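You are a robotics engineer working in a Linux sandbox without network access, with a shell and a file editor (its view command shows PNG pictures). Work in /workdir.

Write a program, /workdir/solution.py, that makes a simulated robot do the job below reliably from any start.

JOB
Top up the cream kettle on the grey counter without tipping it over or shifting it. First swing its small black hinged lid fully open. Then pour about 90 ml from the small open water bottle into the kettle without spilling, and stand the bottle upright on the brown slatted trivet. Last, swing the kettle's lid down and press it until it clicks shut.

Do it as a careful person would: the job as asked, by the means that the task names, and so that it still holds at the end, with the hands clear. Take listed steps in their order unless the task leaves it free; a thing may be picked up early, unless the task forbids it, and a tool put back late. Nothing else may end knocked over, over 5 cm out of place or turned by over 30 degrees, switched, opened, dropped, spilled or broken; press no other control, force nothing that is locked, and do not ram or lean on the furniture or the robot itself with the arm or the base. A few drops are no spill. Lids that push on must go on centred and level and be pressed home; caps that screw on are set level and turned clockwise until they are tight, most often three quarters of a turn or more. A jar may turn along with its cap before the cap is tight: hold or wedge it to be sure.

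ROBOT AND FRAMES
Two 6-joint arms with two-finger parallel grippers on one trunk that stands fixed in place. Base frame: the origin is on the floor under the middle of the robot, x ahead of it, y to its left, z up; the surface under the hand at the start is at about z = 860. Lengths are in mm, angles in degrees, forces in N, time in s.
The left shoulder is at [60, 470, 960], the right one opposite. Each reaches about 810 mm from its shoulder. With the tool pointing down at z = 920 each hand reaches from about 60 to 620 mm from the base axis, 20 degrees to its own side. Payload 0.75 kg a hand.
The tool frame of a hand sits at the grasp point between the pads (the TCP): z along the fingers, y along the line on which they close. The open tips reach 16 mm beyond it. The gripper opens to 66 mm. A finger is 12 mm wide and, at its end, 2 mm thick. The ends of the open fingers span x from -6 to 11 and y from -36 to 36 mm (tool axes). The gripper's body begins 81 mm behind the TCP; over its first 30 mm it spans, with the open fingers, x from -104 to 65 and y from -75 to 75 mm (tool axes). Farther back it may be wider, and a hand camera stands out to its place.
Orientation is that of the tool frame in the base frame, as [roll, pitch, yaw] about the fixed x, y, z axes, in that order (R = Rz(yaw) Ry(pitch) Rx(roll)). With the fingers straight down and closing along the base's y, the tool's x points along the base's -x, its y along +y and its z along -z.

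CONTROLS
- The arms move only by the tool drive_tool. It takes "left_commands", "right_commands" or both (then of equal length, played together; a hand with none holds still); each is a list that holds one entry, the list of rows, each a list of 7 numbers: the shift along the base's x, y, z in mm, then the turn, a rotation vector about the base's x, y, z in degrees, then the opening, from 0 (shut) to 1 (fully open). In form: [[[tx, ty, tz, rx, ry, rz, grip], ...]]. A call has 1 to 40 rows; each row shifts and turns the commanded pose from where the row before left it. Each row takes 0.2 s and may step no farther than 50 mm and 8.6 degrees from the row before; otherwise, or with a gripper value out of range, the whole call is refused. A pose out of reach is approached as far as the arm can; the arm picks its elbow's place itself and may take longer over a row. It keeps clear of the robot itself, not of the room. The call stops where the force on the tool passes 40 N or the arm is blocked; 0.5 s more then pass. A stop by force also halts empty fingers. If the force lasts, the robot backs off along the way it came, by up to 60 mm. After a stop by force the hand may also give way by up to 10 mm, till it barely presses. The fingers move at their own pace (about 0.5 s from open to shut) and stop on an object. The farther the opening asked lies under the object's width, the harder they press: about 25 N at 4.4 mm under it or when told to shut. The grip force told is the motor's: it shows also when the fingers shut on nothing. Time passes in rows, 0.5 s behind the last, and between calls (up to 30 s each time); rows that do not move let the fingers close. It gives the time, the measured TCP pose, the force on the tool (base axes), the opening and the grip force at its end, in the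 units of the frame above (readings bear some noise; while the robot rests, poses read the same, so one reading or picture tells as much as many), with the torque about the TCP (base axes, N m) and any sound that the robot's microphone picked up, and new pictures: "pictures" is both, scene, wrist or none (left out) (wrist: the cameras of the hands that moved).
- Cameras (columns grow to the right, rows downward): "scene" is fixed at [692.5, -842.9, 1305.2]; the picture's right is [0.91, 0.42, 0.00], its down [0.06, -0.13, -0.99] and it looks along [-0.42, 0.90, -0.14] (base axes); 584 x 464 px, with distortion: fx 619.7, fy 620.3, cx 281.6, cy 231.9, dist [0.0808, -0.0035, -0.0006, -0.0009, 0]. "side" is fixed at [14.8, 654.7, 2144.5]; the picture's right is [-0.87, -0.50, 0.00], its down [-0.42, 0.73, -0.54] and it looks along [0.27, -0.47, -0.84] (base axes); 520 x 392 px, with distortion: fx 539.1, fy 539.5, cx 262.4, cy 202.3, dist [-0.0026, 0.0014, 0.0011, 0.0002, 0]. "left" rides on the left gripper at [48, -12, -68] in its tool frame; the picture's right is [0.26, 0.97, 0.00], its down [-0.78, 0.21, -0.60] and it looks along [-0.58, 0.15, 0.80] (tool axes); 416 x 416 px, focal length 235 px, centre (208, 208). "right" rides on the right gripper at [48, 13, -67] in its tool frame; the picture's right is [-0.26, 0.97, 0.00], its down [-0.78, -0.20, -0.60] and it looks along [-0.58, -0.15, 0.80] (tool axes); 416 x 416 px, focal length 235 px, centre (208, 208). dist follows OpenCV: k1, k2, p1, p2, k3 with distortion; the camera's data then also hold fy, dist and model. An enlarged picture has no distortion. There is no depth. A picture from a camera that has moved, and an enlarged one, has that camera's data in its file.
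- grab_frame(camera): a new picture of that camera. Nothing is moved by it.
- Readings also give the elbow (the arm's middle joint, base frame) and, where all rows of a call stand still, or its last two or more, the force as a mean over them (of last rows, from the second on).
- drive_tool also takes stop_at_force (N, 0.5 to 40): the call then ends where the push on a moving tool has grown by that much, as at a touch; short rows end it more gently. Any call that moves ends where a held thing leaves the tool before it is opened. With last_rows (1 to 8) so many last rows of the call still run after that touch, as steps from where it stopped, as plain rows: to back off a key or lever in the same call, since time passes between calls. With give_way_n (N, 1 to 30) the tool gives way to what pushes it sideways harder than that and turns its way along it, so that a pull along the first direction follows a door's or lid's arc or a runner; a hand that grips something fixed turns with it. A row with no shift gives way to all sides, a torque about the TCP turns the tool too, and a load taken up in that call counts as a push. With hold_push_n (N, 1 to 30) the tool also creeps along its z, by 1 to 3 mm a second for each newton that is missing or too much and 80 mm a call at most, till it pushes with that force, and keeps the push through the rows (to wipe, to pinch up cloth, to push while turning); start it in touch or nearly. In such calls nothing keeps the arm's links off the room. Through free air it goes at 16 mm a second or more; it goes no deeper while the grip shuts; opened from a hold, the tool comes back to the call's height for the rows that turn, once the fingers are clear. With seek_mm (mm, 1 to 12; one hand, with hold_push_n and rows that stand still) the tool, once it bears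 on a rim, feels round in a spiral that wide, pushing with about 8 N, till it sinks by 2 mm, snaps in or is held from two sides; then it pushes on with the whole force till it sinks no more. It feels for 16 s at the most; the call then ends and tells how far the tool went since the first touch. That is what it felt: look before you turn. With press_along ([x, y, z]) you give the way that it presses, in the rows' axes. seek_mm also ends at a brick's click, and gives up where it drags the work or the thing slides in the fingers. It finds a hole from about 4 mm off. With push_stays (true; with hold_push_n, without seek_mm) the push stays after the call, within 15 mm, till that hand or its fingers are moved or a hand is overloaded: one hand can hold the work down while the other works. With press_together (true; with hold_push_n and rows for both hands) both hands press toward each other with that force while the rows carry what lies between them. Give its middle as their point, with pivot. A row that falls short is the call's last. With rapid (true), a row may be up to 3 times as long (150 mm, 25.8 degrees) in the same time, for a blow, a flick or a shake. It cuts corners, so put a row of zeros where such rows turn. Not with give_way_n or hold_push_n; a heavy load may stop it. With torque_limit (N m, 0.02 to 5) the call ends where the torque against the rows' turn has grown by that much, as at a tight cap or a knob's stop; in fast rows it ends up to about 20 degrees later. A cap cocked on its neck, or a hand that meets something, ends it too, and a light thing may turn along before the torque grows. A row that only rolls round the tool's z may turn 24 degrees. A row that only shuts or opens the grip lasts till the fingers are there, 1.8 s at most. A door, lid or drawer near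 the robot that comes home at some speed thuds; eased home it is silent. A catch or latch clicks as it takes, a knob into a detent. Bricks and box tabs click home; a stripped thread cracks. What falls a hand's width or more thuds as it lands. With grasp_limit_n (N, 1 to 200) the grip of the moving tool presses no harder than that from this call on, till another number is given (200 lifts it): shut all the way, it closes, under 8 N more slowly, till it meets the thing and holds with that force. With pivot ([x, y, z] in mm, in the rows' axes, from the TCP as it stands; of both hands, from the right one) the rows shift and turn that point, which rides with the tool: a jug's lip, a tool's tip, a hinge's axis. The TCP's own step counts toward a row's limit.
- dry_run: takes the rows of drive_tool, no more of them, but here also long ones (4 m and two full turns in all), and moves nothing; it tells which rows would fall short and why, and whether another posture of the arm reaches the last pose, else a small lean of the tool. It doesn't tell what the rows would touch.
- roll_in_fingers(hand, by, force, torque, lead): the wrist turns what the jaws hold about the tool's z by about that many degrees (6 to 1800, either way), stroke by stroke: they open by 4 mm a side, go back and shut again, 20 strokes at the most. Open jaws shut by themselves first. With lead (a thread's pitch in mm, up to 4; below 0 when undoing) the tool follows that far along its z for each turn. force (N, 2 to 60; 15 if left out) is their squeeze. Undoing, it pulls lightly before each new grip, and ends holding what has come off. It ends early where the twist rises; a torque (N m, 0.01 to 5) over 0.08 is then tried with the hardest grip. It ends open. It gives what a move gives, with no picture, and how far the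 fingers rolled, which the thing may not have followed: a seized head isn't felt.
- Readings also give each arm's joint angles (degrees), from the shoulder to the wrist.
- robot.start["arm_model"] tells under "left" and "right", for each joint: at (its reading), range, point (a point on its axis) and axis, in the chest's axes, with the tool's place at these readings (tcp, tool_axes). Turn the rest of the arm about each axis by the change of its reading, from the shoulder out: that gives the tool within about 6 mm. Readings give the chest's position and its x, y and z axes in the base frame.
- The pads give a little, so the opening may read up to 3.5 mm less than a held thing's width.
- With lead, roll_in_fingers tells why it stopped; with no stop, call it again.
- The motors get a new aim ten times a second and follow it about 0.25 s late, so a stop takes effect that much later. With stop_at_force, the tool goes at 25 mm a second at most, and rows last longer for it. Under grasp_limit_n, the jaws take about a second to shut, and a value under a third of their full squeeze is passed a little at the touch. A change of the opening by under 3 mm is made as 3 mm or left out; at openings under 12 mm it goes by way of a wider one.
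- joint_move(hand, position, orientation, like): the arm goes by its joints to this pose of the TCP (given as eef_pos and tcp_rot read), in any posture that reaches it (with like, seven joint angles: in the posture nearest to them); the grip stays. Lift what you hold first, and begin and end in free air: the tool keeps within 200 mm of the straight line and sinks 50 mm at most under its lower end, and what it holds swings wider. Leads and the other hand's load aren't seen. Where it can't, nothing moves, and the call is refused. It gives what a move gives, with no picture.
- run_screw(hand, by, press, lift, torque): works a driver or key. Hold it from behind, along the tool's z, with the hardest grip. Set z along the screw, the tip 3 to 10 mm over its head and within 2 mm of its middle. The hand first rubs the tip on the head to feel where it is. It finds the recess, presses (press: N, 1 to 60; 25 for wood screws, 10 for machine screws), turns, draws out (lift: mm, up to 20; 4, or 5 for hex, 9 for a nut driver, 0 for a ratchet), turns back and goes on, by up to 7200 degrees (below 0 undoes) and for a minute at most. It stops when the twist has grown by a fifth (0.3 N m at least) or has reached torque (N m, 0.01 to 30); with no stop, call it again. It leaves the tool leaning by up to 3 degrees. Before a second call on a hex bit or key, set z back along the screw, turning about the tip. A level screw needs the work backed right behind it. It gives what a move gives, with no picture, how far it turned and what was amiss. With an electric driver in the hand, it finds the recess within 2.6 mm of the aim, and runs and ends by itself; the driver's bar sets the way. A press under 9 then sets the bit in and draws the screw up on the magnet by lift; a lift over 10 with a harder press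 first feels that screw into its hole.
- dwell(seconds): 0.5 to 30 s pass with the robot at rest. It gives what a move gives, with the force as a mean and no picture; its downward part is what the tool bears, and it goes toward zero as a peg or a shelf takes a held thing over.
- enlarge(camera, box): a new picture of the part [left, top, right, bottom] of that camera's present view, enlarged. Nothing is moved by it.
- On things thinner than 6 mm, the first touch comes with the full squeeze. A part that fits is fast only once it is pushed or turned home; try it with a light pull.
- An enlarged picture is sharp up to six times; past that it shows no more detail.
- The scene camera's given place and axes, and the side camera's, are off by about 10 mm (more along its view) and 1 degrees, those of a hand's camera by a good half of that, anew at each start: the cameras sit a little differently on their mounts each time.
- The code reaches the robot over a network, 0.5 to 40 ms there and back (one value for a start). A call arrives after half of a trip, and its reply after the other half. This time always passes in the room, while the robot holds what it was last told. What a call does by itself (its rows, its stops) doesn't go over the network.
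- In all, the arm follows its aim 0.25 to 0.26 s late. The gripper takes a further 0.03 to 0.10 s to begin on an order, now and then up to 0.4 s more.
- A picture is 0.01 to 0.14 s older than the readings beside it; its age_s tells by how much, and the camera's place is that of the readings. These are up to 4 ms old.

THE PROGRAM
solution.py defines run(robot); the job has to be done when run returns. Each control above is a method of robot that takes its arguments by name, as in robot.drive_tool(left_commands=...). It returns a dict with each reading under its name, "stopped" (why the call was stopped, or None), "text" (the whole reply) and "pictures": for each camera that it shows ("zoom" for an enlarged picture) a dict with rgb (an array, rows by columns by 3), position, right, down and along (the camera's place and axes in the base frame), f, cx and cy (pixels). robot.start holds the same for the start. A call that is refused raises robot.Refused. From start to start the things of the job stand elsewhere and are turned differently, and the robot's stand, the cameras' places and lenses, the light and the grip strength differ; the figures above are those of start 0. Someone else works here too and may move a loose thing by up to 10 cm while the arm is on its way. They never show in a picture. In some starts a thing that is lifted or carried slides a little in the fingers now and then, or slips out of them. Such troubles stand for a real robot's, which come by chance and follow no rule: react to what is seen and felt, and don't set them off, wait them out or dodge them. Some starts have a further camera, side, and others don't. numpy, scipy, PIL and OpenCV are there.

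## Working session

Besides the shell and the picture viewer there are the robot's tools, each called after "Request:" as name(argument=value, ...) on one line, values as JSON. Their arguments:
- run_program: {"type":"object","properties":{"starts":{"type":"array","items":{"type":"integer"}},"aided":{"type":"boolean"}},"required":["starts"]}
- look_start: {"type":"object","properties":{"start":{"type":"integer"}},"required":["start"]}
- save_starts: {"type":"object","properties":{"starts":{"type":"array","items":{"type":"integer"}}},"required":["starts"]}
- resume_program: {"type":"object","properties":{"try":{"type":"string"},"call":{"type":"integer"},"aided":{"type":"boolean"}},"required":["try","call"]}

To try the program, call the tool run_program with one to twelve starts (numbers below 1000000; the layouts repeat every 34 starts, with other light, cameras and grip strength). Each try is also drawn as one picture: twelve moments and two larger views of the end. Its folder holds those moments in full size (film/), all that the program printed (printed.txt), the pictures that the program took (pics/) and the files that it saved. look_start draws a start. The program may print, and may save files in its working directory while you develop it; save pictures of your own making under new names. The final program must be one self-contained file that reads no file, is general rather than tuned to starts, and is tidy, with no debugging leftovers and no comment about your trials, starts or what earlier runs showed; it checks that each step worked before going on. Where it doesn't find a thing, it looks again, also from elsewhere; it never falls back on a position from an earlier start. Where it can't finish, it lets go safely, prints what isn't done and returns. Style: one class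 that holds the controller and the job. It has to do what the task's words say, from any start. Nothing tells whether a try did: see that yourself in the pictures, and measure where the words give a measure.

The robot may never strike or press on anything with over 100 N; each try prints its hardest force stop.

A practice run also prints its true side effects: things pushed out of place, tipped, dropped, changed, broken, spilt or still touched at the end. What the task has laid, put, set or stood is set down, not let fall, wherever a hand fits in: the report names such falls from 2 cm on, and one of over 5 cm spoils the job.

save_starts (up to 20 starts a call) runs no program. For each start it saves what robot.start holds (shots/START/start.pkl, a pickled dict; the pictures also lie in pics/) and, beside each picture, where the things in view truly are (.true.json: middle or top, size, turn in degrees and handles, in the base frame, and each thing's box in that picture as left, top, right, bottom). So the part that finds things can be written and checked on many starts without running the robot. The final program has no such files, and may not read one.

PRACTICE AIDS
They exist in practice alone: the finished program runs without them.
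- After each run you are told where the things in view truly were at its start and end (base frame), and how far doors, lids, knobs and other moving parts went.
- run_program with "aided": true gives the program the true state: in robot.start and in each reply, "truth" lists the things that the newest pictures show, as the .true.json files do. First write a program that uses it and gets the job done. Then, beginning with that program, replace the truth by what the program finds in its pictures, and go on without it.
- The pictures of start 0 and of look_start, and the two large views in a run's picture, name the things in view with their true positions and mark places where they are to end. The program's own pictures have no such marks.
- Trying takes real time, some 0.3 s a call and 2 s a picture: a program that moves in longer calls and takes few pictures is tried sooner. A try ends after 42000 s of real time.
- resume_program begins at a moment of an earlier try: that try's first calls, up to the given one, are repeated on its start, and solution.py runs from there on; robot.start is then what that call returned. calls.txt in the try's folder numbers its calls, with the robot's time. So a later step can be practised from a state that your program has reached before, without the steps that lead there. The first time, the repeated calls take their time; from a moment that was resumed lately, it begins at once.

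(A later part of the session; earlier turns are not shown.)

```bash
cd /workdir && cat src/50_lid.py
```

```text
    # ------------------------------------------------------------ the lid

    def feasible(self, q):
        """Whether paths of joint angles (..., steps, 6) keep off limits, wrist flips and a stretched arm."""
        with np.errstate(invalid="ignore"):
            return ((joint_room(q).min(-1) > 3) & (np.abs(q[..., 4]).min(-1) > 10) & (q[..., 2].min(-1) > 36)
                    & (np.abs(np.diff(q, axis=-2)).max((-1, -2)) < 45))

    @staticmethod
    def strain(q):
        """A cost for paths that stretch the arm or come near its limits."""
        return (np.interp(q[..., 2].min(-1), (36, 62, 80), (85, 14, 0)) + np.maximum(14 - joint_room(q).min(-1), 0)
                + np.maximum(20 - np.abs(q[..., 4]).min(-1), 0))

    def body_gap(self, hand, q, lid=None):
        """The least gap between the things and an arm at q, fingers apart."""
        centres, radii, body = self.spheres(hand, q, LID_GRIP_OPENING)
        return (self.obstacle_distance(centres[..., body:, :], lid=lid) - radii[body:]).min()

    def sees_kettle(self, hand, q):
        """Whether a hand's camera has enough of the kettle's outline in view at the joint angles q."""
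        (R, t), (p, tool) = self.standing(self.kettle), forward(self.shoulder[hand], q)[:2]
        (axes, eye), (size, f, _) = self.mount[hand], self.lens[hand]
        eye = (p + tool @ eye - t) @ R
        P, _, _, seen = kettle_outline(eye, self.lid)
        X = (P[seen] - eye) @ R.T @ tool @ axes
        return (f * np.abs(X[:, :2]).max(1) < X[:, 2] * size / 2).sum() > 32

    def plan_lever(self, tried):
        R, t = self.standing(self.kettle)
        plans = []
        for hand, azimuth, branch, standoff in product(HANDS, range(-180, 180, 5), (1, -1), (75, 45)):
            axes, hold, lever = lever_grip(azimuth)
            away = unit(UP - 40 / standoff * axes[:, 2])
            Rs = R @ turn(1, vec(0, 0, 0, 10)) @ axes
            way = (KNOB + vec(standoff, 30, -3, 5)[:, None] * away) @ R.T + t
            q = self.solve(hand, way - apply(Rs, hold), Rs, branch)
            if self.feasible(q) and (gap := self.body_gap(hand, q)) > 2:
                cost = (self.strain(q) - lever - np.interp(gap, (2, 8, 20), (-10, 8, 20))
                        + 30 * math.sin(math.radians(azimuth)) ** 2 - 0.4 * standoff
                        + 0.15 * abs(q[2, 4]) + 15 * sum(h == hand and abs(wrap(a - azimuth)) < 15 for h, a in tried))
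                plans.append((cost, hand, azimuth, (KNOB, axes, hold, branch), away, standoff))
        if not plans:
            raise Trouble("no hand can get at the lid's knob")
        return min(plans, key=lambda plan: plan[0])[1:]

    def pinch_knob(self, hand):
        return 11 < self.set_opening(hand, 0) < 28

    def leave_knob(self, hand, away, distance):
        self.relax(hand)
        self.set_opening(hand, LID_GRIP_OPENING)
        self.retreat(hand, self.pose(hand)[0] + distance * self.standing(self.kettle)[0] @ away)
        self.set_opening(hand, FULL_OPENING)

    def unlatch(self, tried):
        """Prises the lid off its catch. A plain pull would tip the light kettle, so the fingers pinch the
        knob, bear on the lid behind it and lever it up."""
        hand, azimuth, grip, away, standoff = self.plan_lever(tried)
        tried.append((hand, azimuth))
        self.park(OTHER[hand])
        shift = self.close_in(hand, "kettle", grip, away, (standoff, 35))
        if shift is None:
            return hand
        (R, t), (_, axes, hold, _) = self.standing(self.kettle), grip
        p = R @ (KNOB - axes @ hold) + t + shift
        self.set_opening(hand, LID_GRIP_OPENING)
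        self.glide(hand, p + 12 * UP, R @ axes, within=1.5)
        self.follow(hand, self.line(hand, p - 4 * UP, R @ axes, 4), 5, learn=False)
        if self.pinch_knob(hand):
            p, start = self.pose(hand)
            knob = first = p + start @ hold
            lowest = knob[2]
            for step in range(1, 13):
                turned = from_rotvec(1.2 * vec(step - 1, step)[:, None] * R[:, 1]) @ start
                before, q = self.solve(hand, np.r_[first[:2], knob[2]] - turned @ hold, turned)
                force = vec(-min(0.4 * step, 1.2), 0, np.interp(step, (4, 12), (-2, 2)))
                torque = min(0.15 * step, 0.6) * R[:, 1]
                if joint_room(q) < -4 or self.bear(hand, q, q - before, np.r_[R @ force, torque]):
                    break
                p, now = self.pose(hand)
                knob = p + now @ hold
                lowest = min(lowest, knob[2])
                if knob[2] > lowest + 3:
                    self.relax(hand)
                    self.glide(hand, p + 4 * UP, from_rotvec(2 * R[:, 1]) @ now)
                    break
        self.leave_knob(hand, away, standoff - 5)
        return hand

    def plan_pinch(self, start, end, tried):
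        """A pinch on the knob that can take the lid from one angle to another. The pads stay square to
        the lid, and the tool may pivot about them on the way."""
        R, t = self.standing(self.kettle)
        s = np.linspace(0, 1, 9)
        angles = start + s * (end - start)
        leans = np.arange(-80, 81, 10)
        azimuth, first, last, branch = grid(np.arange(0, 360, 10), leans, leans, (1, -1))
        axes, knob = knob_grip(angles, azimuth[:, None], first[:, None] + s * (last - first)[:, None])
        away = unit(0.5 * lid_pose(angles[::8])[0][..., 2] - axes[:, ::8, :, 2])
        steps = np.r_[0, 0, np.arange(9), 8]
        P = (knob - apply(axes, KNOB_HOLD))[:, steps]
        P[:, :2] += vec(70, 35)[:, None] * away[:, :1]
        P[:, -1] += 40 * away[:, 1]
        plans = []
        for hand in HANDS:
            q = self.solve(hand, P @ R.T + t, R @ axes[:, steps], branch[:, None])
            cost = (self.strain(q) + 0.4 * np.maximum(np.maximum(np.abs(first), np.abs(last)) - 50, 0)
                    + 0.05 * np.abs(last - first) + 0.5 * np.clip(first, -10, 60)
                    + 0.02 * np.abs(np.diff(q, axis=1)).sum((1, 2)))
            for h, a in tried:
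                cost += 15 * (h == hand) * (np.abs(wrap(azimuth - a)) < 25)
            good = np.flatnonzero(self.feasible(q))
            for i in good[np.argsort(cost[good])][:600]:
                if all(self.body_gap(hand, q[i, k], angles[steps[k]]) > 12
                       and self.clearance(hand, q[i, k], LID_GRIP_OPENING, skip=("lid", "arm")) > 5
                       for k in (2, 10, 0, 11, 4, 6, 8)) and self.sees_kettle(hand, q[i, 0]):
                    way = knob_grip(np.linspace(start, end, 28), azimuth[i], np.linspace(first[i], last[i], 28))
                    plans.append((cost[i], hand, azimuth[i],
                                  partial(self.pinch_lid, hand, *way, branch[i], away[i], end)))
                    break
        return plans

    def plan_hook(self, start, end, tried):
        R, t = self.standing(self.kettle)
        plans = []
        for hand, yaw, pitch, side, branch in product(HANDS, range(-32, 33, 8), (30, 36, 42), (1, -1), (1, -1)):
            angles, tips, axes, hold = hook_path(start, end, yaw, pitch, side)
            steps = np.r_[0, 0, np.arange(0, len(tips), 5), -1]
            back = np.r_[95, 50, np.zeros(len(steps) - 3), 55][:, None]
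            P = tips[steps] - apply(axes[steps], hold + back * UP)
            q = self.solve(hand, P @ R.T + t, R @ axes[steps], branch)
            if self.feasible(q) and all(self.body_gap(hand, pose, angle) > 8 for pose, angle in zip(q, angles[steps])):
                cost = (HOOK_COST + self.strain(q) + 0.03 * yaw ** 2 + 0.3 * abs(pitch - 40)
                        + 0.02 * np.abs(np.diff(q, axis=0)).sum()
                        + 15 * sum(h == hand and a == 360 + side for h, a in tried))
                plans.append((cost, hand, 360 + side, partial(self.hook_lid, hand, tips, axes, hold, branch)))
        return plans

    def pinch_lid(self, hand, axes, knob, branch, away, end):
        """Takes the lid by its knob along a way; down on its catch, it is pressed home as well."""
        shift = self.close_in(hand, "kettle", (knob[0], axes[0], KNOB_HOLD, branch), away[0], (70, 35))
        if shift is None:
            return
        R, t = self.standing(self.kettle)
        P, axes = (knob - apply(axes, KNOB_HOLD)) @ R.T + t + shift, R @ axes
        self.set_opening(hand, LID_GRIP_OPENING)
        self.glide(hand, P[0] + 10 * R @ away[0], axes[0], within=1.5)
        self.glide(hand, P[0], axes[0], 5, within=1.5)
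        path = self.solve(hand, P, axes)
        if joint_room(path).min() < -4 or not self.pinch_knob(hand):
            return self.leave_knob(hand, away[0], 65)
        self.work_along(hand, path[1:], 6)
        if end < LID_AJAR:
            self.press_home(hand)
        self.leave_knob(hand, away[1], 40)

    def hook_lid(self, hand, tips, axes, hold, branch):
        """Takes the lid by its front edge along a way."""
        shift = self.close_in(hand, "kettle", (tips[0], axes[0], hold, branch), -axes[0, :, 2], (95, 50))
        if shift is None:
            return
        R, t = self.standing(self.kettle)
        P, axes = (tips - apply(axes, hold)) @ R.T + t + shift, R @ axes
        path = self.solve(hand, P, axes)
        if joint_room(path).min() > -4:
            self.glide(hand, P[0], axes[0], 8, within=1.0)
            self.work_along(hand, path[1:], 5)
        p, now = self.pose(hand)
        self.retreat(hand, p - 55 * now[:, 2])

    def work_along(self, hand, path, speed):
        """Follows a path; after a stop it tries once more from where it has got to."""
        if self.follow(hand, path, speed, learn=False):
            self.follow(hand, path[np.abs(path - self.angles(hand)).max(1).argmin():], speed, learn=False)

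    def swing_lid(self, end, tried):
        """Swings the lid to the angle end, by its knob or, where that is hard to reach, by its edge."""
        plans = self.plan_pinch(self.lid, end, tried)
        if abs(end - self.lid) > 45:
            plans += self.plan_hook(self.lid, end, tried)
        if not plans:
            raise Trouble("no hand can swing the lid")
        _, hand, manner, action = min(plans, key=lambda plan: plan[0])
        tried.append((hand, manner))
        self.park(OTHER[hand])
        action()
        return hand

    def press_home(self, hand):
        """Presses down on the pinched knob, harder step by step, till the catch clicks."""
        level, R = self.pose(hand)
        for force in range(3, 28, 3):
            if "click" in self.heard:
                return
            p = np.r_[level[:2], self.pose(hand)[0][2]]
            before, q = self.solve(hand, p - vec(0, 1.5)[:, None] * UP, R)
            if self.bear(hand, q, q - before, vec(0, 0, -force, 0, 0, 0)):
                return

    def measure_lid(self, hand, expected):
        """Reads the lid's angle from enlarged pictures taken from beside the hinge's axis. It takes more
        of them while the reading is weak, unexpected or halfway between shut and ajar."""
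        self.lid, readings = None, []
        for attempt in range(5):
            R, t = self.standing(self.kettle)
            if self.look_at(hand, t + 190 * UP, (280, 350, 430), (14, 20), ("kettle",), novelty=0.2 + 0.3 * attempt,
                            liking=lambda eye: 30 * np.abs(unit(eye - t) @ R[:, 1]) - 10 * unit(eye - t) @ R[:, 0]):
                view = self.snapshot(hand, t + 140 * UP, 190)
                seen = self.sight(view, "kettle")
                if seen:
                    score, angle = lid_in_view(view, view["axes"].T @ seen[0], to_camera(view, seen[1]))
                    backed = any(abs(angle - other) < 10 for other in [expected] + [a for s, a in readings if s > 0.5])
                    readings.append((score, angle))
                    if score > 0.6 and backed and abs(angle - LID_AJAR / 2) > 0.7:
                        break
        scores, angles = np.reshape(readings, (-1, 2)).T
        if scores.max(initial=0) < 0.25:
            raise Trouble("the lid can't be made out")
        alike = np.abs(angles - angles[:, None]) < 15
        chosen = alike[np.argmax(alike @ scores ** 2)]
        return np.average(angles[chosen], weights=scores[chosen] ** 2)

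    def open_lid(self):
        levers, swings = [], []
        for _ in range(8):
            if self.lid == 0:
                hand = self.unlatch(levers)
                angle = self.measure_lid(hand, LID_AJAR)
            else:
                hand = self.swing_lid(LID_OPEN + 1 + len(swings), swings)
                angle = self.measure_lid(hand, LID_OPEN)
            self.lid = LID_OPEN if angle > 70 else LID_AJAR if angle > LID_AJAR / 2 else 0.0
            if self.lid == LID_OPEN:
                return self.park(hand)
        raise Trouble("the lid would not open")

    def close_lid(self):
        swings = []
        for _ in range(5):
            self.heard = ""
            hand = self.swing_lid(LID_AJAR - 1, swings)
            clicked = "click" in self.heard
            angle = self.measure_lid(hand, 0.0)
            self.lid = LID_OPEN if angle > 70 else 0.0 if clicked or angle < LID_AJAR / 4 else LID_AJAR
            if self.lid == 0:
                return self.park(hand)
        raise Trouble("the lid would not click shut")
```

```bash
cd /workdir && cat src/60_bottle.py
```

```text
    # ------------------------------------------------------------ handling the bottle

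    def holding(self, hand, held, R, t):
        """Joint angles that bring a bottle, held so, to the poses R, t."""
        R = R @ held[0].T
        return self.solve(hand, t - apply(R, held[1]), R, -1)

    def bottle_pose(self):
        if not self.held:
            return self.resting_pose("bottle")
        hand, R, t = self.held
        p, axes = self.pose(hand)
        return axes @ R, axes @ t + p

    def plan_stand(self, hand, held, foot, picking):
        """Cost and heading of the best way for a hand to hold a bottle that stands at foot."""
        headings = heading(foot - self.shoulder[hand]) + np.arange(-110, 111, 5.0)
        R = turn(2, headings)[:, None]
        way = np.array([(0, 0, 0), (0, 0, 40), (0, 0, 80)]
                       + ([(-55, 0, 64), (-115, 0, 46)] if picking else [(0, 0, 135)]))
        q = self.holding(hand, held, R, foot + apply(R, way))
        good = self.feasible(q)
        if not good.any():
            return math.inf, None
        q, headings = q[good], headings[good]
        gap = self.clearance(hand, q, FULL_OPENING, skip=("bottle", "arm", "load")).min(1)
        cost = np.where(gap > 12, self.strain(q) + 0.1 * np.abs(q[:, 0, 3]) + np.maximum(25 - gap, 0), math.inf)
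        return cost.min(), headings[cost.argmin()]

    def pick(self, hand, pitch):
        """Takes the standing bottle, after a first look from as far back as the arm allows, in case it was
        moved. It barely fits between the fingers, so they go round its neck and slide down from there."""
        held = bottle_grip(pitch)
        facing = self.plan_stand(hand, held, self.bottle_pose()[1], True)[1]
        self.park(OTHER[hand])
        upright = turn(2, facing)
        axes = upright @ held[0].T
        away, standoffs = -direction(facing) - 0.3 * UP, (115, 55)
        neck = self.standing(self.bottle, GRIP_HEIGHT + 80)[1] - axes @ BOTTLE_HOLD
        for far in (150, 170, 190):
            q = self.solve(hand, neck + np.linspace(115, far, 4)[:, None] * away, axes, -1)
            if self.feasible(q) and self.clearance(hand, q).min() > 20:
                standoffs = (far, 115, 55)
        shift = self.close_in(hand, "bottle", ((GRIP_HEIGHT + 80) * UP, axes, BOTTLE_HOLD, -1), away, standoffs)
        if shift is None:
            return False
        p = self.standing(self.bottle, GRIP_HEIGHT)[1] + shift - axes @ BOTTLE_HOLD
        self.glide(hand, p + 80 * UP, axes, 10, 1.5)
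        self.glide(hand, p + 45 * UP, axes, 10, 1.0)
        self.glide(hand, p, axes, 8)
        if not 46 < self.set_opening(hand, 0, grasp_limit_n=BOTTLE_SQUEEZE) < 63:
            self.let_go(hand)
            return False
        now, axes = self.pose(hand)
        self.held = (hand, axes.T @ upright, BOTTLE_HOLD - (GRIP_HEIGHT + now[2] - p[2]) * axes.T @ UP)
        self.glide(hand, now + CARRY_HEIGHT * UP, speed=8)
        self.check_hold()
        return True

    def grip_height(self):
        return (BOTTLE_HOLD - self.held[2]) @ self.held[1][:, 2]

    def slide(self):
        """How far the bottle has slid along its axis since the hold was last noted."""
        hand, R, t = self.held
        width = self.reading[hand + "_opening"]
        if width < 46:
            return np.interp(-width / 2 - 2, -BOTTLE_R[2:-1], BOTTLE_Z[2:-1]) - self.grip_height()
        axes, eye = self.mount[hand]
        slides = np.arange(80, 160) - self.grip_height()
        score, slide = slide_in_view(self.snapshot(hand), axes.T @ R, axes.T @ (t - eye), slides)
        return slide if score > 0.35 else 0.0

    def held_firmly(self):
        return self.grip_height() < GRIP_HEIGHT + 25

    def check_hold(self):
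        """Looks whether the upright bottle has slid in the fingers, and if so raises it again. One that has
        slid as far as its shoulder may fall, so it is stood down as soon as there is room under it."""
        first = self.grip_height()
        for _ in range(3):
            (hand, R, t), slide = self.held, self.slide()
            slid = abs(slide) > 5
            self.held = (hand, R, t - slid * slide * R[:, 2])
            if not self.held_firmly():
                if self.stand_down():
                    raise Slipped
                slide = np.clip(COUNTER_Z + CARRY_HEIGHT - self.bottle_pose()[1][2], 0, abs(slide))
            if not slid:
                break
            self.glide(hand, self.pose(hand)[0] + slide * UP, speed=8)
        return self.grip_height() != first

    def stand_down(self):
        """Lowers the held bottle where it is, if it can stand there and be taken again; returns whether it did."""
        hand, (R, t) = self.held[0], self.bottle_pose()
        beside = trivet_distance((t - self.standing(self.trivet)[1]) @ turn(2, self.trivet[2]))
        foot, R = np.r_[t[:2], COUNTER_Z + TRIVET_TOP * (beside < 0)], turn(2, heading(R[:, 0]))
        path = self.holding(hand, self.held[1:], R, np.linspace(t, np.minimum(t, foot + 20 * UP), 8))
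        free = (abs(beside) > 38 and foot[0] > min(self.kettle[0], self.bottle[0], self.trivet[0]) - 20
                and self.obstacle_distance(foot + vec(20, 100)[:, None] * UP, ("room", "bottle")).min() > 50
                and self.clearance(hand, path, FULL_OPENING, skip=("load",)).min() > 8
                and any(self.plan_stand(other, bottle_grip(pitch), foot, True)[1] is not None
                        for other, pitch in product(HANDS, GRIP_PITCHES)))
        if joint_room(path).min() < -2 or not (free or np.linalg.norm(foot[:2] - self.bottle[:2]) < 12):
            return False
        self.follow(hand, path, 12, learn=False)
        self.lower(foot, R)
        return True

    def let_go(self, hand):
        """Opens the fingers round the standing bottle and leaves it upward."""
        self.new_place("bottle", np.r_[self.bottle_pose()[1][:2], 0])
        self.held = None
        self.relax(hand)
        self.set_opening(hand, FULL_OPENING, grasp_limit_n=200)
        p = self.pose(hand)[0]
        self.retreat(hand, np.maximum(p, (-999, -999, COUNTER_Z + LIP[1] + 35)))

    def carry(self, foot, facing, firmly=False):
        """Takes the held bottle, upright, to foot, round what is in the way, and keeps an eye on the hold.
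        Returns whether it got there; with firmly, it gives up when the hold has become poor."""
        hand = self.held[0]

        def joints(places):
            return self.holding(hand, self.held[1:], turn(2, places[:, 3]), places[:, :3])

        def between(a, b):
            return np.linspace(a, b, int(np.abs((b - a) / (14, 14, 14, 4)).max()) + 3)

        def fits(a, b):
            places = between(a, b)
            q = joints(places)
            if not (joint_room(q).min() > -2 and np.abs(q[:, 4]).min() > 6 and np.abs(np.diff(q, axis=0)).max() < 25):
                return False
            need = np.minimum.reduce([np.full(len(q), 25.0)] + [
                room - 2 + 0.2 * np.abs(places - end).max(1) for end, room in zip(ends, rooms)])
            return (self.clearance(hand, q, FULL_OPENING, skip=("bottle",)) > need).all()

        def sample_via(place, spread):
            via = place + spread * self.random.normal(size=4) * vec(70, 70, 50 * (spread > 0.7), 30)
            return np.maximum(via, (-999, -999, ends[:, 2].min(), -999))

        self.park(OTHER[hand])
        radial = heading(foot - self.shoulder[hand])
        for _ in range(6):
            if firmly and not self.held_firmly():
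                break
            R, t = self.bottle_pose()
            ends = np.array([np.r_[t, radial + wrap(heading(R[:, 0]) - radial)],
                             np.r_[foot, radial + wrap(facing - radial)]])
            rooms = self.clearance(hand, joints(ends), FULL_OPENING, skip=("bottle",))
            waypoints = self.route(*ends, fits, sample_via)
            if waypoints is None:
                break
            path = joints(np.vstack([between(a, b)[1:] for a, b in zip([ends[0]] + waypoints, waypoints)]))
            if not any(bool(self.follow(hand, piece, 18, 4)) | self.check_hold()
                       for piece in np.array_split(path, 1 + len(path) // 12)):
                return True
        return False

    def hover(self, foot):
        """Brings the held bottle over foot, ready to be stood there; returns its heading, or None."""
        facing = self.plan_stand(self.held[0], self.held[1:], foot, False)[1]
        return facing if facing is not None and self.carry(foot + CARRY_HEIGHT * UP, facing) else None

    def lower(self, foot, R):
        """Lowers the held bottle at foot till what is under it takes it over, and the hand falls behind."""
        hand, lags = self.held[0], []
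        for height in np.arange(min(self.bottle_pose()[1][2] - foot[2], 20) - 4, -25, -3.0):
            stopped = self.follow(hand, self.holding(hand, self.held[1:], R, foot + height * UP), 3, learn=False)
            lags.append(self.bottle_pose()[1][2] - foot[2] - height)
            if stopped and height < 6 or lags[-1] > 6 + np.clip(min(lags), 0, 8):
                break

    def put(self, foot):
        """Stands the held bottle at foot, and lets go."""
        hand, facing = self.held[0], self.hover(foot)
        if facing is None:
            return False
        R = turn(2, facing)
        descent = foot + np.linspace(CARRY_HEIGHT, 22, 4)[:, None] * UP
        self.follow(hand, self.holding(hand, self.held[1:], R, descent), 10)
        self.check_hold()
        self.settle(hand, self.holding(hand, self.held[1:], R, foot + 20 * UP), 2.0, 3)
        self.lower(foot, R)
        self.let_go(hand)
        return True

    # ------------------------------------------------------------ pouring

    def measure_water(self, hand):
        """Reads the water's level in the upright bottle from three or more sides, with a free hand."""
        volumes = np.array([water_below(0, level) for level in LEVELS])
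        possible = volumes < min(self.water, default=999) + 9
        profiles = []
        for attempt in range(9):
            R, t = self.bottle_pose()
            ahead, elevations = R[:, 0] * bool(self.held), (14, 22, 30)[attempt % 3] + vec(-3, 3)
            if not self.look_at(
                    hand, t + 45 * UP, (250, 320, 400, 500, 620, 750), elevations, ("bottle",), novelty=0.6,
                    liking=lambda eye: 25 * unit(eye - t) @ ahead - 0.04 * np.linalg.norm(eye - t, axis=1)):
                continue
            view = self.snapshot(hand, t + 104 * UP, 135)
            fit = self.match(view, "bottle", R, t, 22)
            if fit:
                profiles.append(level_scores(view, fit["R"], fit["t"]) * possible)
                level = agreed_level(profiles)
                if level is not None:
                    self.water.append(water_below(0, level))
                    return True
            elif not self.held:
                self.sight(self.snapshot(hand), "bottle")
        return False

    def missing(self):
        """Millilitres still to be poured, by the last measuring."""
        return POUR_ML - self.water[0] + self.water[-1]

    def poured_enough(self):
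        return len(self.water) > len(self.tilts) and self.missing() < POUR_TOLERANCE

    def next_tilt(self):
        """The tilt for the next helping: a cautious one at first, then corrected by what the last one gave."""
        error, share = 0.0, 0.55
        for before, after, tilt in zip(self.water, self.water[1:], self.tilts):
            if tilt is not None:
                error = tilt - pouring_tilt(before, max(before - after, 0.0))
                share = 0.97 if before - after > 12 else max(share, 0.7)
        return min(pouring_tilt(self.water[-1], share * self.missing()) + error, MAX_TILT)

    def plan_pour(self, hand, held):
        """Cost of the best way to pour with a hand, and that way: the aim in the kettle's opening, the
        azimuth and the side."""
        R, t = self.standing(self.kettle)
        offset, azimuth, side = grid((-12, -3, 6), self.kettle[2] + np.arange(-120, 121, 10),
                                     (-100, -90, -78, -66, 66, 78, 90, 100))
        aim = t + RIM_Z * UP + offset[:, None] * R[:, 0]
        tilts = vec(0, 15, 30, 45, 58, 70, 80, 90, 100)
        axes, feet = pour_poses(aim[:, None], azimuth[:, None], side[:, None], tilts)
        q = self.holding(hand, held, axes, feet)
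        approach = np.linspace(self.bottle_pose()[1], feet[:, 0], 20)[..., :2]
        detour = 0.03 * np.linalg.norm(approach[-1] - approach[0], axis=1) + 0.25 * np.maximum(
            140 - np.linalg.norm(approach - t[:2], axis=2).min(0), 0)
        good = np.flatnonzero(self.feasible(q))
        if not len(good):
            return math.inf, None
        gap = self.clearance(hand, q[good], FULL_OPENING, held, skip=("bottle", "arm")).min(1)
        cost = np.where(gap > 8, 2 * self.strain(q[good]) + 2 * np.maximum(18 - gap, 0) + (
            0.3 * np.abs(np.abs(side) - 90) + 0.06 * np.abs(wrap(azimuth - self.kettle[2])) + 0.2 * np.abs(offset + 3)
            + 0.05 * np.abs(q[:, -1, 3]) + detour)[good], math.inf)
        best = good[cost.argmin()]
        return cost.min(), (aim[best], azimuth[best], side[best])

    def tilt(self):
        return math.degrees(math.acos(min(self.bottle_pose()[0][2, 2], 1.0)))

    def tip(self, way, end, spin=4.0):
        """Tilts the held bottle along its way over the kettle; returns whether it got there."""
        for _ in range(2):
            hand, start = self.held[0], self.tilt()
            tilts = np.linspace(start, end, int(abs(end - start) / 3) + 2)[1:]
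            path = self.holding(hand, self.held[1:], *pour_poses(*way, tilts))
            if joint_room(path).min() > -4.5 and not self.follow(hand, path, 12, spin):
                return True
        return False

    def pour_helping(self, way, tilt):
        """Tilts the bottle, lets the water run and rights it. The time makes up for a tilt that is a little off."""
        hand = self.held[0]
        self.tilts.append(None)
        sound = self.tip(way, tilt - 28) and abs(self.slide()) < 12
        if sound and self.tip(way, tilt - 9) and self.tip(way, tilt - 1, 1.5):
            for _ in range(5):
                left = tilt - self.tilt()
                if left < 0.15:
                    break
                q = self.holding(hand, self.held[1:], *pour_poses(*way, vec(tilt - 0.7 * left, tilt)))
                self.send(hand, [self.command[hand] + q[1] - q[0]], 20, 5)
            short = float(np.clip(tilt - self.tilt(), -0.8, 0.25))
            self.tilts[-1] = self.tilt() + short
            self.wait(POUR_TIME * math.exp(short) - 1.5)
        if not any(self.tip(way, 0.0) for _ in range(2)):
            raise Trouble("the arm was held up over the kettle")

    def pour(self):
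        """Pours in helpings, as long as the hold is sound and the level in the held bottle can be read."""
        hand, watcher = self.held[0], OTHER[self.held[0]]
        for _ in range(8):
            way = self.plan_pour(hand, self.held[1:])[1]
            if self.poured_enough() or way is None:
                return
            planned, height = self.kettle, self.grip_height()
            if not self.carry(pour_poses(*way, vec(0))[1][0], way[1] + way[2], firmly=True):
                return
            self.locate(watcher, "kettle")
            self.park(watcher)
            self.check_hold()
            if np.linalg.norm(self.kettle - planned) > 8 or self.grip_height() != height:
                continue
            self.pour_helping(way, self.next_tilt())
            self.check_hold()
            if not self.measure_water(watcher):
                return

    # ------------------------------------------------------------ the bottle's way from hand to hand

    def free_spots(self):
        """Places on the counter between the things, and a cost for what the overview shows at each."""
        xs = self.kettle[0], self.bottle[0], self.trivet[0]
        spots = np.stack(grid(np.arange(min(xs), max(xs) + 30, 30), np.arange(-180, 121, 30), [COUNTER_Z]), -1)
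        free = ((self.obstacle_distance(spots + 100 * UP, ("room", "bottle")) > 75)
                & (np.linalg.norm(spots[:, :2] - self.trivet[:2], axis=1) > 145))
        steps = np.arange(-50, 51, 5)
        uv = pixels(self.overview, to_camera(self.overview, spots[:, None] + np.stack(grid(steps, steps, [0]), -1)))
        grey = np.log(self.overview["images"][0] + 10)
        contrast = np.abs(cv2.GaussianBlur(grey, (0, 0), 1.5) - cv2.GaussianBlur(grey, (0, 0), 6))
        clutter = np.where(in_picture(self.overview, uv), sample(contrast, uv), 0.1).max(1)
        cost = 150 * np.minimum(clutter, 0.2) + 0.02 * np.linalg.norm(spots[:, :2] - self.bottle[:2], axis=1)
        return spots[free], cost[free]

    def plan_leg(self, failed):
        """The next grip on the bottle (hand and pitch), whether to pour with it, and where to stand it.
        Where no one hand does it all, the bottle changes hands on the counter."""
        grips = [(hand, bottle_grip(pitch)) for hand, pitch in product(HANDS, GRIP_PITCHES)]
        spots, clutter = self.free_spots()
        places = np.vstack([self.bottle_pose()[1], spots, self.standing(self.trivet, TRIVET_TOP)[1]])
        take, stand = (np.array([[self.plan_stand(*grip, foot, picking)[0] for foot in places] for grip in grips])
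                       for picking in (True, False))
        take += 25 + 30 * np.bincount(failed, minlength=len(grips))[:, None]
        stand[:, 1:-1] += clutter
        to_finish = np.r_[(take + stand[:, -1:]).min(0)[:-1], 0]
        costs = [take[:, :1] + stand + to_finish]
        if not self.poured_enough():
            pour = np.array([self.plan_pour(*grip)[0] for grip in grips])[:, None]
            to_pour = np.r_[(take + pour + (stand + to_finish).min(1, keepdims=True)).min(0)[:-1], math.inf]
            costs = [take[:, :1] + stand + to_pour, costs[0] + pour]
        pours, grip, place = np.unravel_index(np.argmin(costs), np.shape(costs))
        if np.min(costs) == math.inf:
            raise Trouble("no hand can do it with the bottle where it stands")
        return grip, pours, None if place == len(places) - 1 else places[place]

    def put_on_trivet(self):
        """Stands the held bottle on the trivet, once the free hand has seen that it is still there."""
        for _ in range(3):
            known, foot = self.trivet, self.standing(self.trivet, TRIVET_TOP)[1]
            if self.hover(foot) is None:
                return False
            self.find_trivet(OTHER[self.held[0]])
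            if np.linalg.norm((self.trivet - known)[:2]) < 28:
                self.trivet = known
                break
        return self.put(foot)

    def do_leg(self, hand, pitch, pours, spot):
        """Picks, pours and puts as planned; returns whether that went well. If not, the bottle goes back."""
        if not self.pick(hand, pitch):
            return False
        helpings = len(self.tilts)
        if pours:
            self.pour()
        if pours and len(self.tilts) == helpings:
            done = False
        elif spot is None:
            done = self.poured_enough() and self.put_on_trivet()
        else:
            done = self.put(spot)
        if not done and not self.put_aside():
            raise Trouble("the bottle can't be stood anywhere")
        return done

    def put_aside(self):
        """Stands the held bottle where it was taken from, or else on a free spot."""
        spots, cost = self.free_spots()
        return any(self.put(foot) for foot in [self.resting_pose("bottle")[1], *spots[np.argsort(cost)[:4]]])

    def top_up(self):
        self.locate("left", "bottle")
        failed = []
        for _ in range(10):
            if len(self.water) == len(self.tilts) and not any(self.measure_water(hand) for hand in HANDS):
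                raise Trouble("the water's level can't be made out")
            grip, pours, spot = self.plan_leg(failed)
            hand = HANDS[grip // len(GRIP_PITCHES)]
            try:
                if not self.do_leg(hand, GRIP_PITCHES[grip % len(GRIP_PITCHES)], pours, spot):
                    failed.append(grip)
            except Slipped:
                self.let_go(hand)
            self.locate(hand, "bottle")
            self.find_trivet(hand)
            if self.poured_enough() and np.linalg.norm((self.bottle - self.trivet)[:2]) < 30:
                return self.park(hand)
        raise Trouble("the bottle could not be handled")
```

```bash
cd /workdir && cat src/70_job.py; cat dev/build.sh; cat dev/x7.py; cat dev/dbg.py
```

```text
    # ------------------------------------------------------------ the job

    def withdraw(self):
        """Stands the bottle down if it is held, and takes both hands away."""
        with suppress(Trouble, self.robot.Refused):
            try:
                if self.held:
                    self.put_aside()
            except Slipped:
                self.let_go(self.held[0])
        for hand in HANDS:
            if not (self.held and self.held[0] == hand):
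                self.set_opening(hand, FULL_OPENING)
                self.travel(hand, self.home[hand])

    def run(self):
        """Does the steps in their order. Whatever goes wrong, it lets go safely and tells what is left."""
        steps = ((self.survey, "finding the things"), (self.open_lid, "opening the lid"),
                 (self.top_up, "pouring and standing the bottle on the trivet"), (self.close_lid, "shutting the lid"))
        for index, (step, _) in enumerate(steps):
            try:
                step()
            except Exception as trouble:
                print(f"Stopped: {trouble}. Not done: {'; '.join(name for _, name in steps[index:])}.")
                return self.withdraw()
        print(f"Done: about {POUR_ML - self.missing():.0f} ml poured, bottle on the trivet, lid shut.")


def run(robot):
    KettleJob(robot).run()
#!/bin/bash
# usage: build.sh [extra dev files...]  (class parts, then run(), then dev overrides)
cd /workdir; cat src/[0-9]*.py "$@" > solution.py; python3 -m py_compile solution.py && rm -rf __pycache__ && wc -l solution.py
for _n in ('survey', 'open_lid', 'top_up'):
    def _f(self, _g=getattr(Dev, _n)):
        _g(self); self.store()
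    setattr(Dev, _n, _f)
def _w(self):
    self.say('WITHDRAW', traceback.format_exc()[-900:]); KettleJob.withdraw(self)
Dev.withdraw = _w
def run(robot):
    d = Dev(robot)
    try: d.run()
    except Exception: d.say(traceback.format_exc()[-900:]); print('CRASH')
    finally: d.save()


import pickle, sys, time, traceback
np.set_printoptions(suppress=True, linewidth=200, precision=1)
T0 = time.time()
class Dev(KettleJob):
    def __init__(self, robot):
        self.log = []; self.trace = []; self.txt = open('dev.txt', 'w'); self.ncall = 0; self.tag = ''
        super().__init__(robot)
        self.T = {}
        for t in robot.start.get('truth', []): self.T.setdefault(t['name'], t)
        self.K0 = None
    def say(self, *a): print('[%d %.0f %.0fm]' % (self.ncall, self.reading['t'], (time.time() - T0) / 60), *[('%.2f' % x if isinstance(x, (float, np.floating)) else x) for x in a], file=self.txt, flush=True)
    def call(self, name, **k):
        self.ncall += 1
        t0, s0 = time.time(), self.reading['t']
        try: r = super().call(name, **k)
        except self.robot.Refused as e:
            self.say('REFUSED', name, str(e)[:150]); raise
        if time.time() - t0 > 200: self.say('SLOW', name, 'wall %.0f sim %.1f' % (time.time() - t0, r.get('t', s0) - s0), 'tilt %.0f' % self.tilt() if self.held else '')
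        if r['stopped']: self.say('STOP', name, str(r['stopped'])[:90])
        for l in r['text'].splitlines():
            if not l.startswith(('t:', 'left', 'right', 'chest', 'taken', 'stop')) and l.strip(): self.say('TEXT', l[:200]) if 'times;' not in l else 0
        for t in r.get('truth') or []: self.T[t['name']] = t
        return r
    def send(self, hand, commands, *a, **k):
        r = super().send(hand, commands, *a, **k)
        self.trace.append(dict(n=self.ncall, t=self.reading['t'], hand=hand, cmd=self.command[hand].copy(), q=self.motor_angles(hand), pose=self.pose(hand), F=self.reading[hand + '_wrist_force'], T=self.reading[hand + '_wrist_torque'], tag=self.tag, stopped=r, payload=self.payload(hand), op=self.reading[hand + '_opening']))
        return r
    def make_view(self, hand, picture):
        v = super().make_view(hand, picture)
        self.log.append(dict(n=self.ncall, t=self.reading['t'], pic=picture, view={k: x for k, x in v.items() if k not in ('images', 'free', 'rgb', 'blurred', 'picture')}, mount=self.mount[hand], op=self.reading[hand + '_opening'],
            T={k: self.T.get(k) for k in ('kettle', 'kettle lid', 'small water bottle', 'metal trivet')}, kettle=self.kettle, bottle=self.bottle, trivet=self.trivet, lid=self.lid, held=self.held, tag=self.tag, poses={h: self.pose(h) for h in HANDS}))
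        return v
    def true_places(self):
        T = self.T; g = lambda n, f: f(T[n]) if n in T else vec(0, 0, 0)
        return (g('kettle', lambda t: vec(*(np.array(t['centre'][:2]) - 28.5 * direction(t['yaw'])[:2]), t['yaw'])), g('small water bottle', lambda t: vec(*t['centre'][:2], 0)), g('metal trivet', lambda t: vec(*t['centre'][:2], t['yaw'])))
    def state(self, h):
        r = self.reading
        return 'F %s T %s op %.1f gf %.1f' % (r[h + '_wrist_force'], r[h + '_wrist_torque'], r[h + '_opening'], r[h + '_grip_force'])
    def truth(self):
        if 'kettle' not in self.T: return ''
        K = self.true_places()[0]
        if self.K0 is None: self.K0 = K
        return 'TRUE lid %.1f kshift %s tilt %.0f' % (self.T.get('kettle lid', {}).get('now', -9), K - self.K0, self.T['kettle']['tilt'])
    def save(self): pickle.dump(self.log, open('log.pkl', 'wb')); pickle.dump(self.trace, open('trace.pkl', 'wb'))
    def store(self):
        keys = ('command', 'mount', 'home', 'opening', 'lag_trim', 'calibration', 'sightings', 'places', 'visited', 'kettle', 'bottle', 'trivet', 'lid', 'held', 'K0', 'T', 'ncall', 'shoulder', 'lens', 'water', 'current', 'overview', 'tilts')
        pickle.dump({k: getattr(self, k) for k in keys}, open('state%d.pkl' % self.ncall, 'wb')); self.say('STORED', 't', self.reading['t'])
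    @classmethod
    def load(cls, robot, path):
        self = cls.__new__(cls); self.log = []; self.trace = []; self.txt = open('dev.txt', 'w'); self.tag = ''; self.heard = ''; self.water = []; self.tilts = []
        self.robot = robot; self.reading = dict(robot.start); self.random = np.random.default_rng(0)
        self.lens = {h: (416, 235.0, vec(208, 208)) for h in HANDS}
        self.__dict__.update(pickle.load(open(path, 'rb'))); return self
    def record(self, view, thing, fit, moved):
        R, t = self.seen_pose(view, fit); before = getattr(self, thing); super().record(view, thing, fit, moved)
        self.say(' rec', view['hand'][0], thing[0], 'q%.2f/%d' % (fit['quality'], fit['support']), 'mis %.0f' % self.sightings[-1]['misfit'], 'pre', '' if before is None else (R @ fit['middle'] + t - self.standing(before, fit['middle'][2])[1]).round(), ('err', getattr(self, thing) - self.true_places()[thing == 'bottle']) if self.T else getattr(self, thing), 'MOVED' * bool(moved))
def traced(name, show=lambda self, a, r: r):
    def f(self, *a, **k):
        old, self.tag = self.tag, name if name not in ('sight', 'look_at', 'travel', 'pinch_knob') else self.tag
        try: r = getattr(KettleJob, name)(self, *a, **k)
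        finally: self.tag = old
        s = show(self, a, r)
        if s is not None: self.say(name, *(s if isinstance(s, tuple) else (s,)))
        return r
    if hasattr(KettleJob, name): setattr(Dev, name, f)
traced('sight', lambda s, a, r: 'FAILED' if r is None else None)
traced('look_at', lambda s, a, r: None if r else 'FAILED')
traced('travel', lambda s, a, r: None if r else 'FAILED')
traced('search_trivet', lambda s, a, r: (r[0], r[1] if r[1] is None else r[1] - s.true_places()[2]))
traced('calibrate_mount', lambda s, a, r: None if r else 'FAILED')
traced('close_in', lambda s, a, r: 'NONE' if r is None else r)
traced('plan_lever', lambda s, a, r: r[:2])
traced('pinch_lid', lambda s, a, r: (a[0], s.state(a[0])))
traced('hook_lid', lambda s, a, r: (a[0], a[2][0][:, 2], a[3][1], a[4], s.state(a[0])))
traced('check_hold', lambda s, a, r: ('SLID to', s.grip_height(), slip(s)) if r else None)
traced('let_go', lambda s, a, r: None)
traced('pinch_knob', lambda s, a, r: s.state(a[0]))
traced('measure_lid', lambda s, a, r: (r, s.truth()))
traced('survey', lambda s, a, r: (s.calibration['left'][:6], s.calibration['right'][:6], s.truth()))
for n in ('unlatch', 'swing_lid', 'press_home'): traced(n, lambda s, a, r: None)
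traced('plan_stand', lambda s, a, r: None)
traced('plan_pour', lambda s, a, r: None)
def slip(s):
    if not s.held or 'small water bottle' not in s.T: return ''
    R, t = s.bottle_pose(); T = s.T['small water bottle']
    return 'true-est %s tilt %s/%.0f' % (np.array(T['centre']) - t - 104 * R[:, 2], T['tilt'], s.tilt())
traced('pick', lambda s, a, r: (r, a, s.state(a[0])))
traced('put', lambda s, a, r: s.bottle)
traced('carry', lambda s, a, r: None if r else 'FAILED')
traced('do_leg', lambda s, a, r: None if r else 'FAILED')
traced('measure_water', lambda s, a, r: (r, np.array(s.water), slip(s)))
traced('pour_helping', lambda s, a, r: (a[1], s.tilts[-1], 'az %d side %d' % (wrap(a[0][1] - s.kettle[2]), a[0][2])))
traced('plan_leg', lambda s, a, r: r)
traced('top_up', lambda s, a, r: ('POURED', s.water[0] - s.water[-1], s.T.get('small water bottle', {}).get('centre'), s.T.get('metal trivet', {}).get('centre')))

_agreed = agreed_level
def agreed_level(profiles):
    r = _agreed(profiles); p = profiles[-1]
    DEV[0].say('  level view %.2f (%.2f)' % (LEVELS[p.argmax()], p.max()), '' if r is None else '-> %.2f' % r); return r
DEV = []
_slide, _lidv = slide_in_view, lid_in_view
def slide_in_view(*a):
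    r = _slide(*a)
    if r[0] < 0.45 or abs(r[1]) > 5: DEV[0].say('  slide view', *r, 'at tilt %.0f' % DEV[0].tilt())
    return r
def lid_in_view(*a):
    r = _lidv(*a); DEV[0].say('  lid view', *r); return r
_load = Dev.load.__func__; _init = Dev.__init__
def load(cls, *a): DEV[:] = [_load(cls, *a)]; return DEV[0]
def init(self, robot): DEV[:] = [self]; _init(self, robot)
Dev.load = classmethod(load); Dev.__init__ = init
traced('lower', lambda s, a, r: ('foot above %.1f' % (s.bottle_pose()[1][2] - a[0][2]), s.state(s.held[0])))
traced('stand_down', lambda s, a, r: (r, 'grip %.0f' % s.grip_height(), s.bottle_pose()[1]))
```

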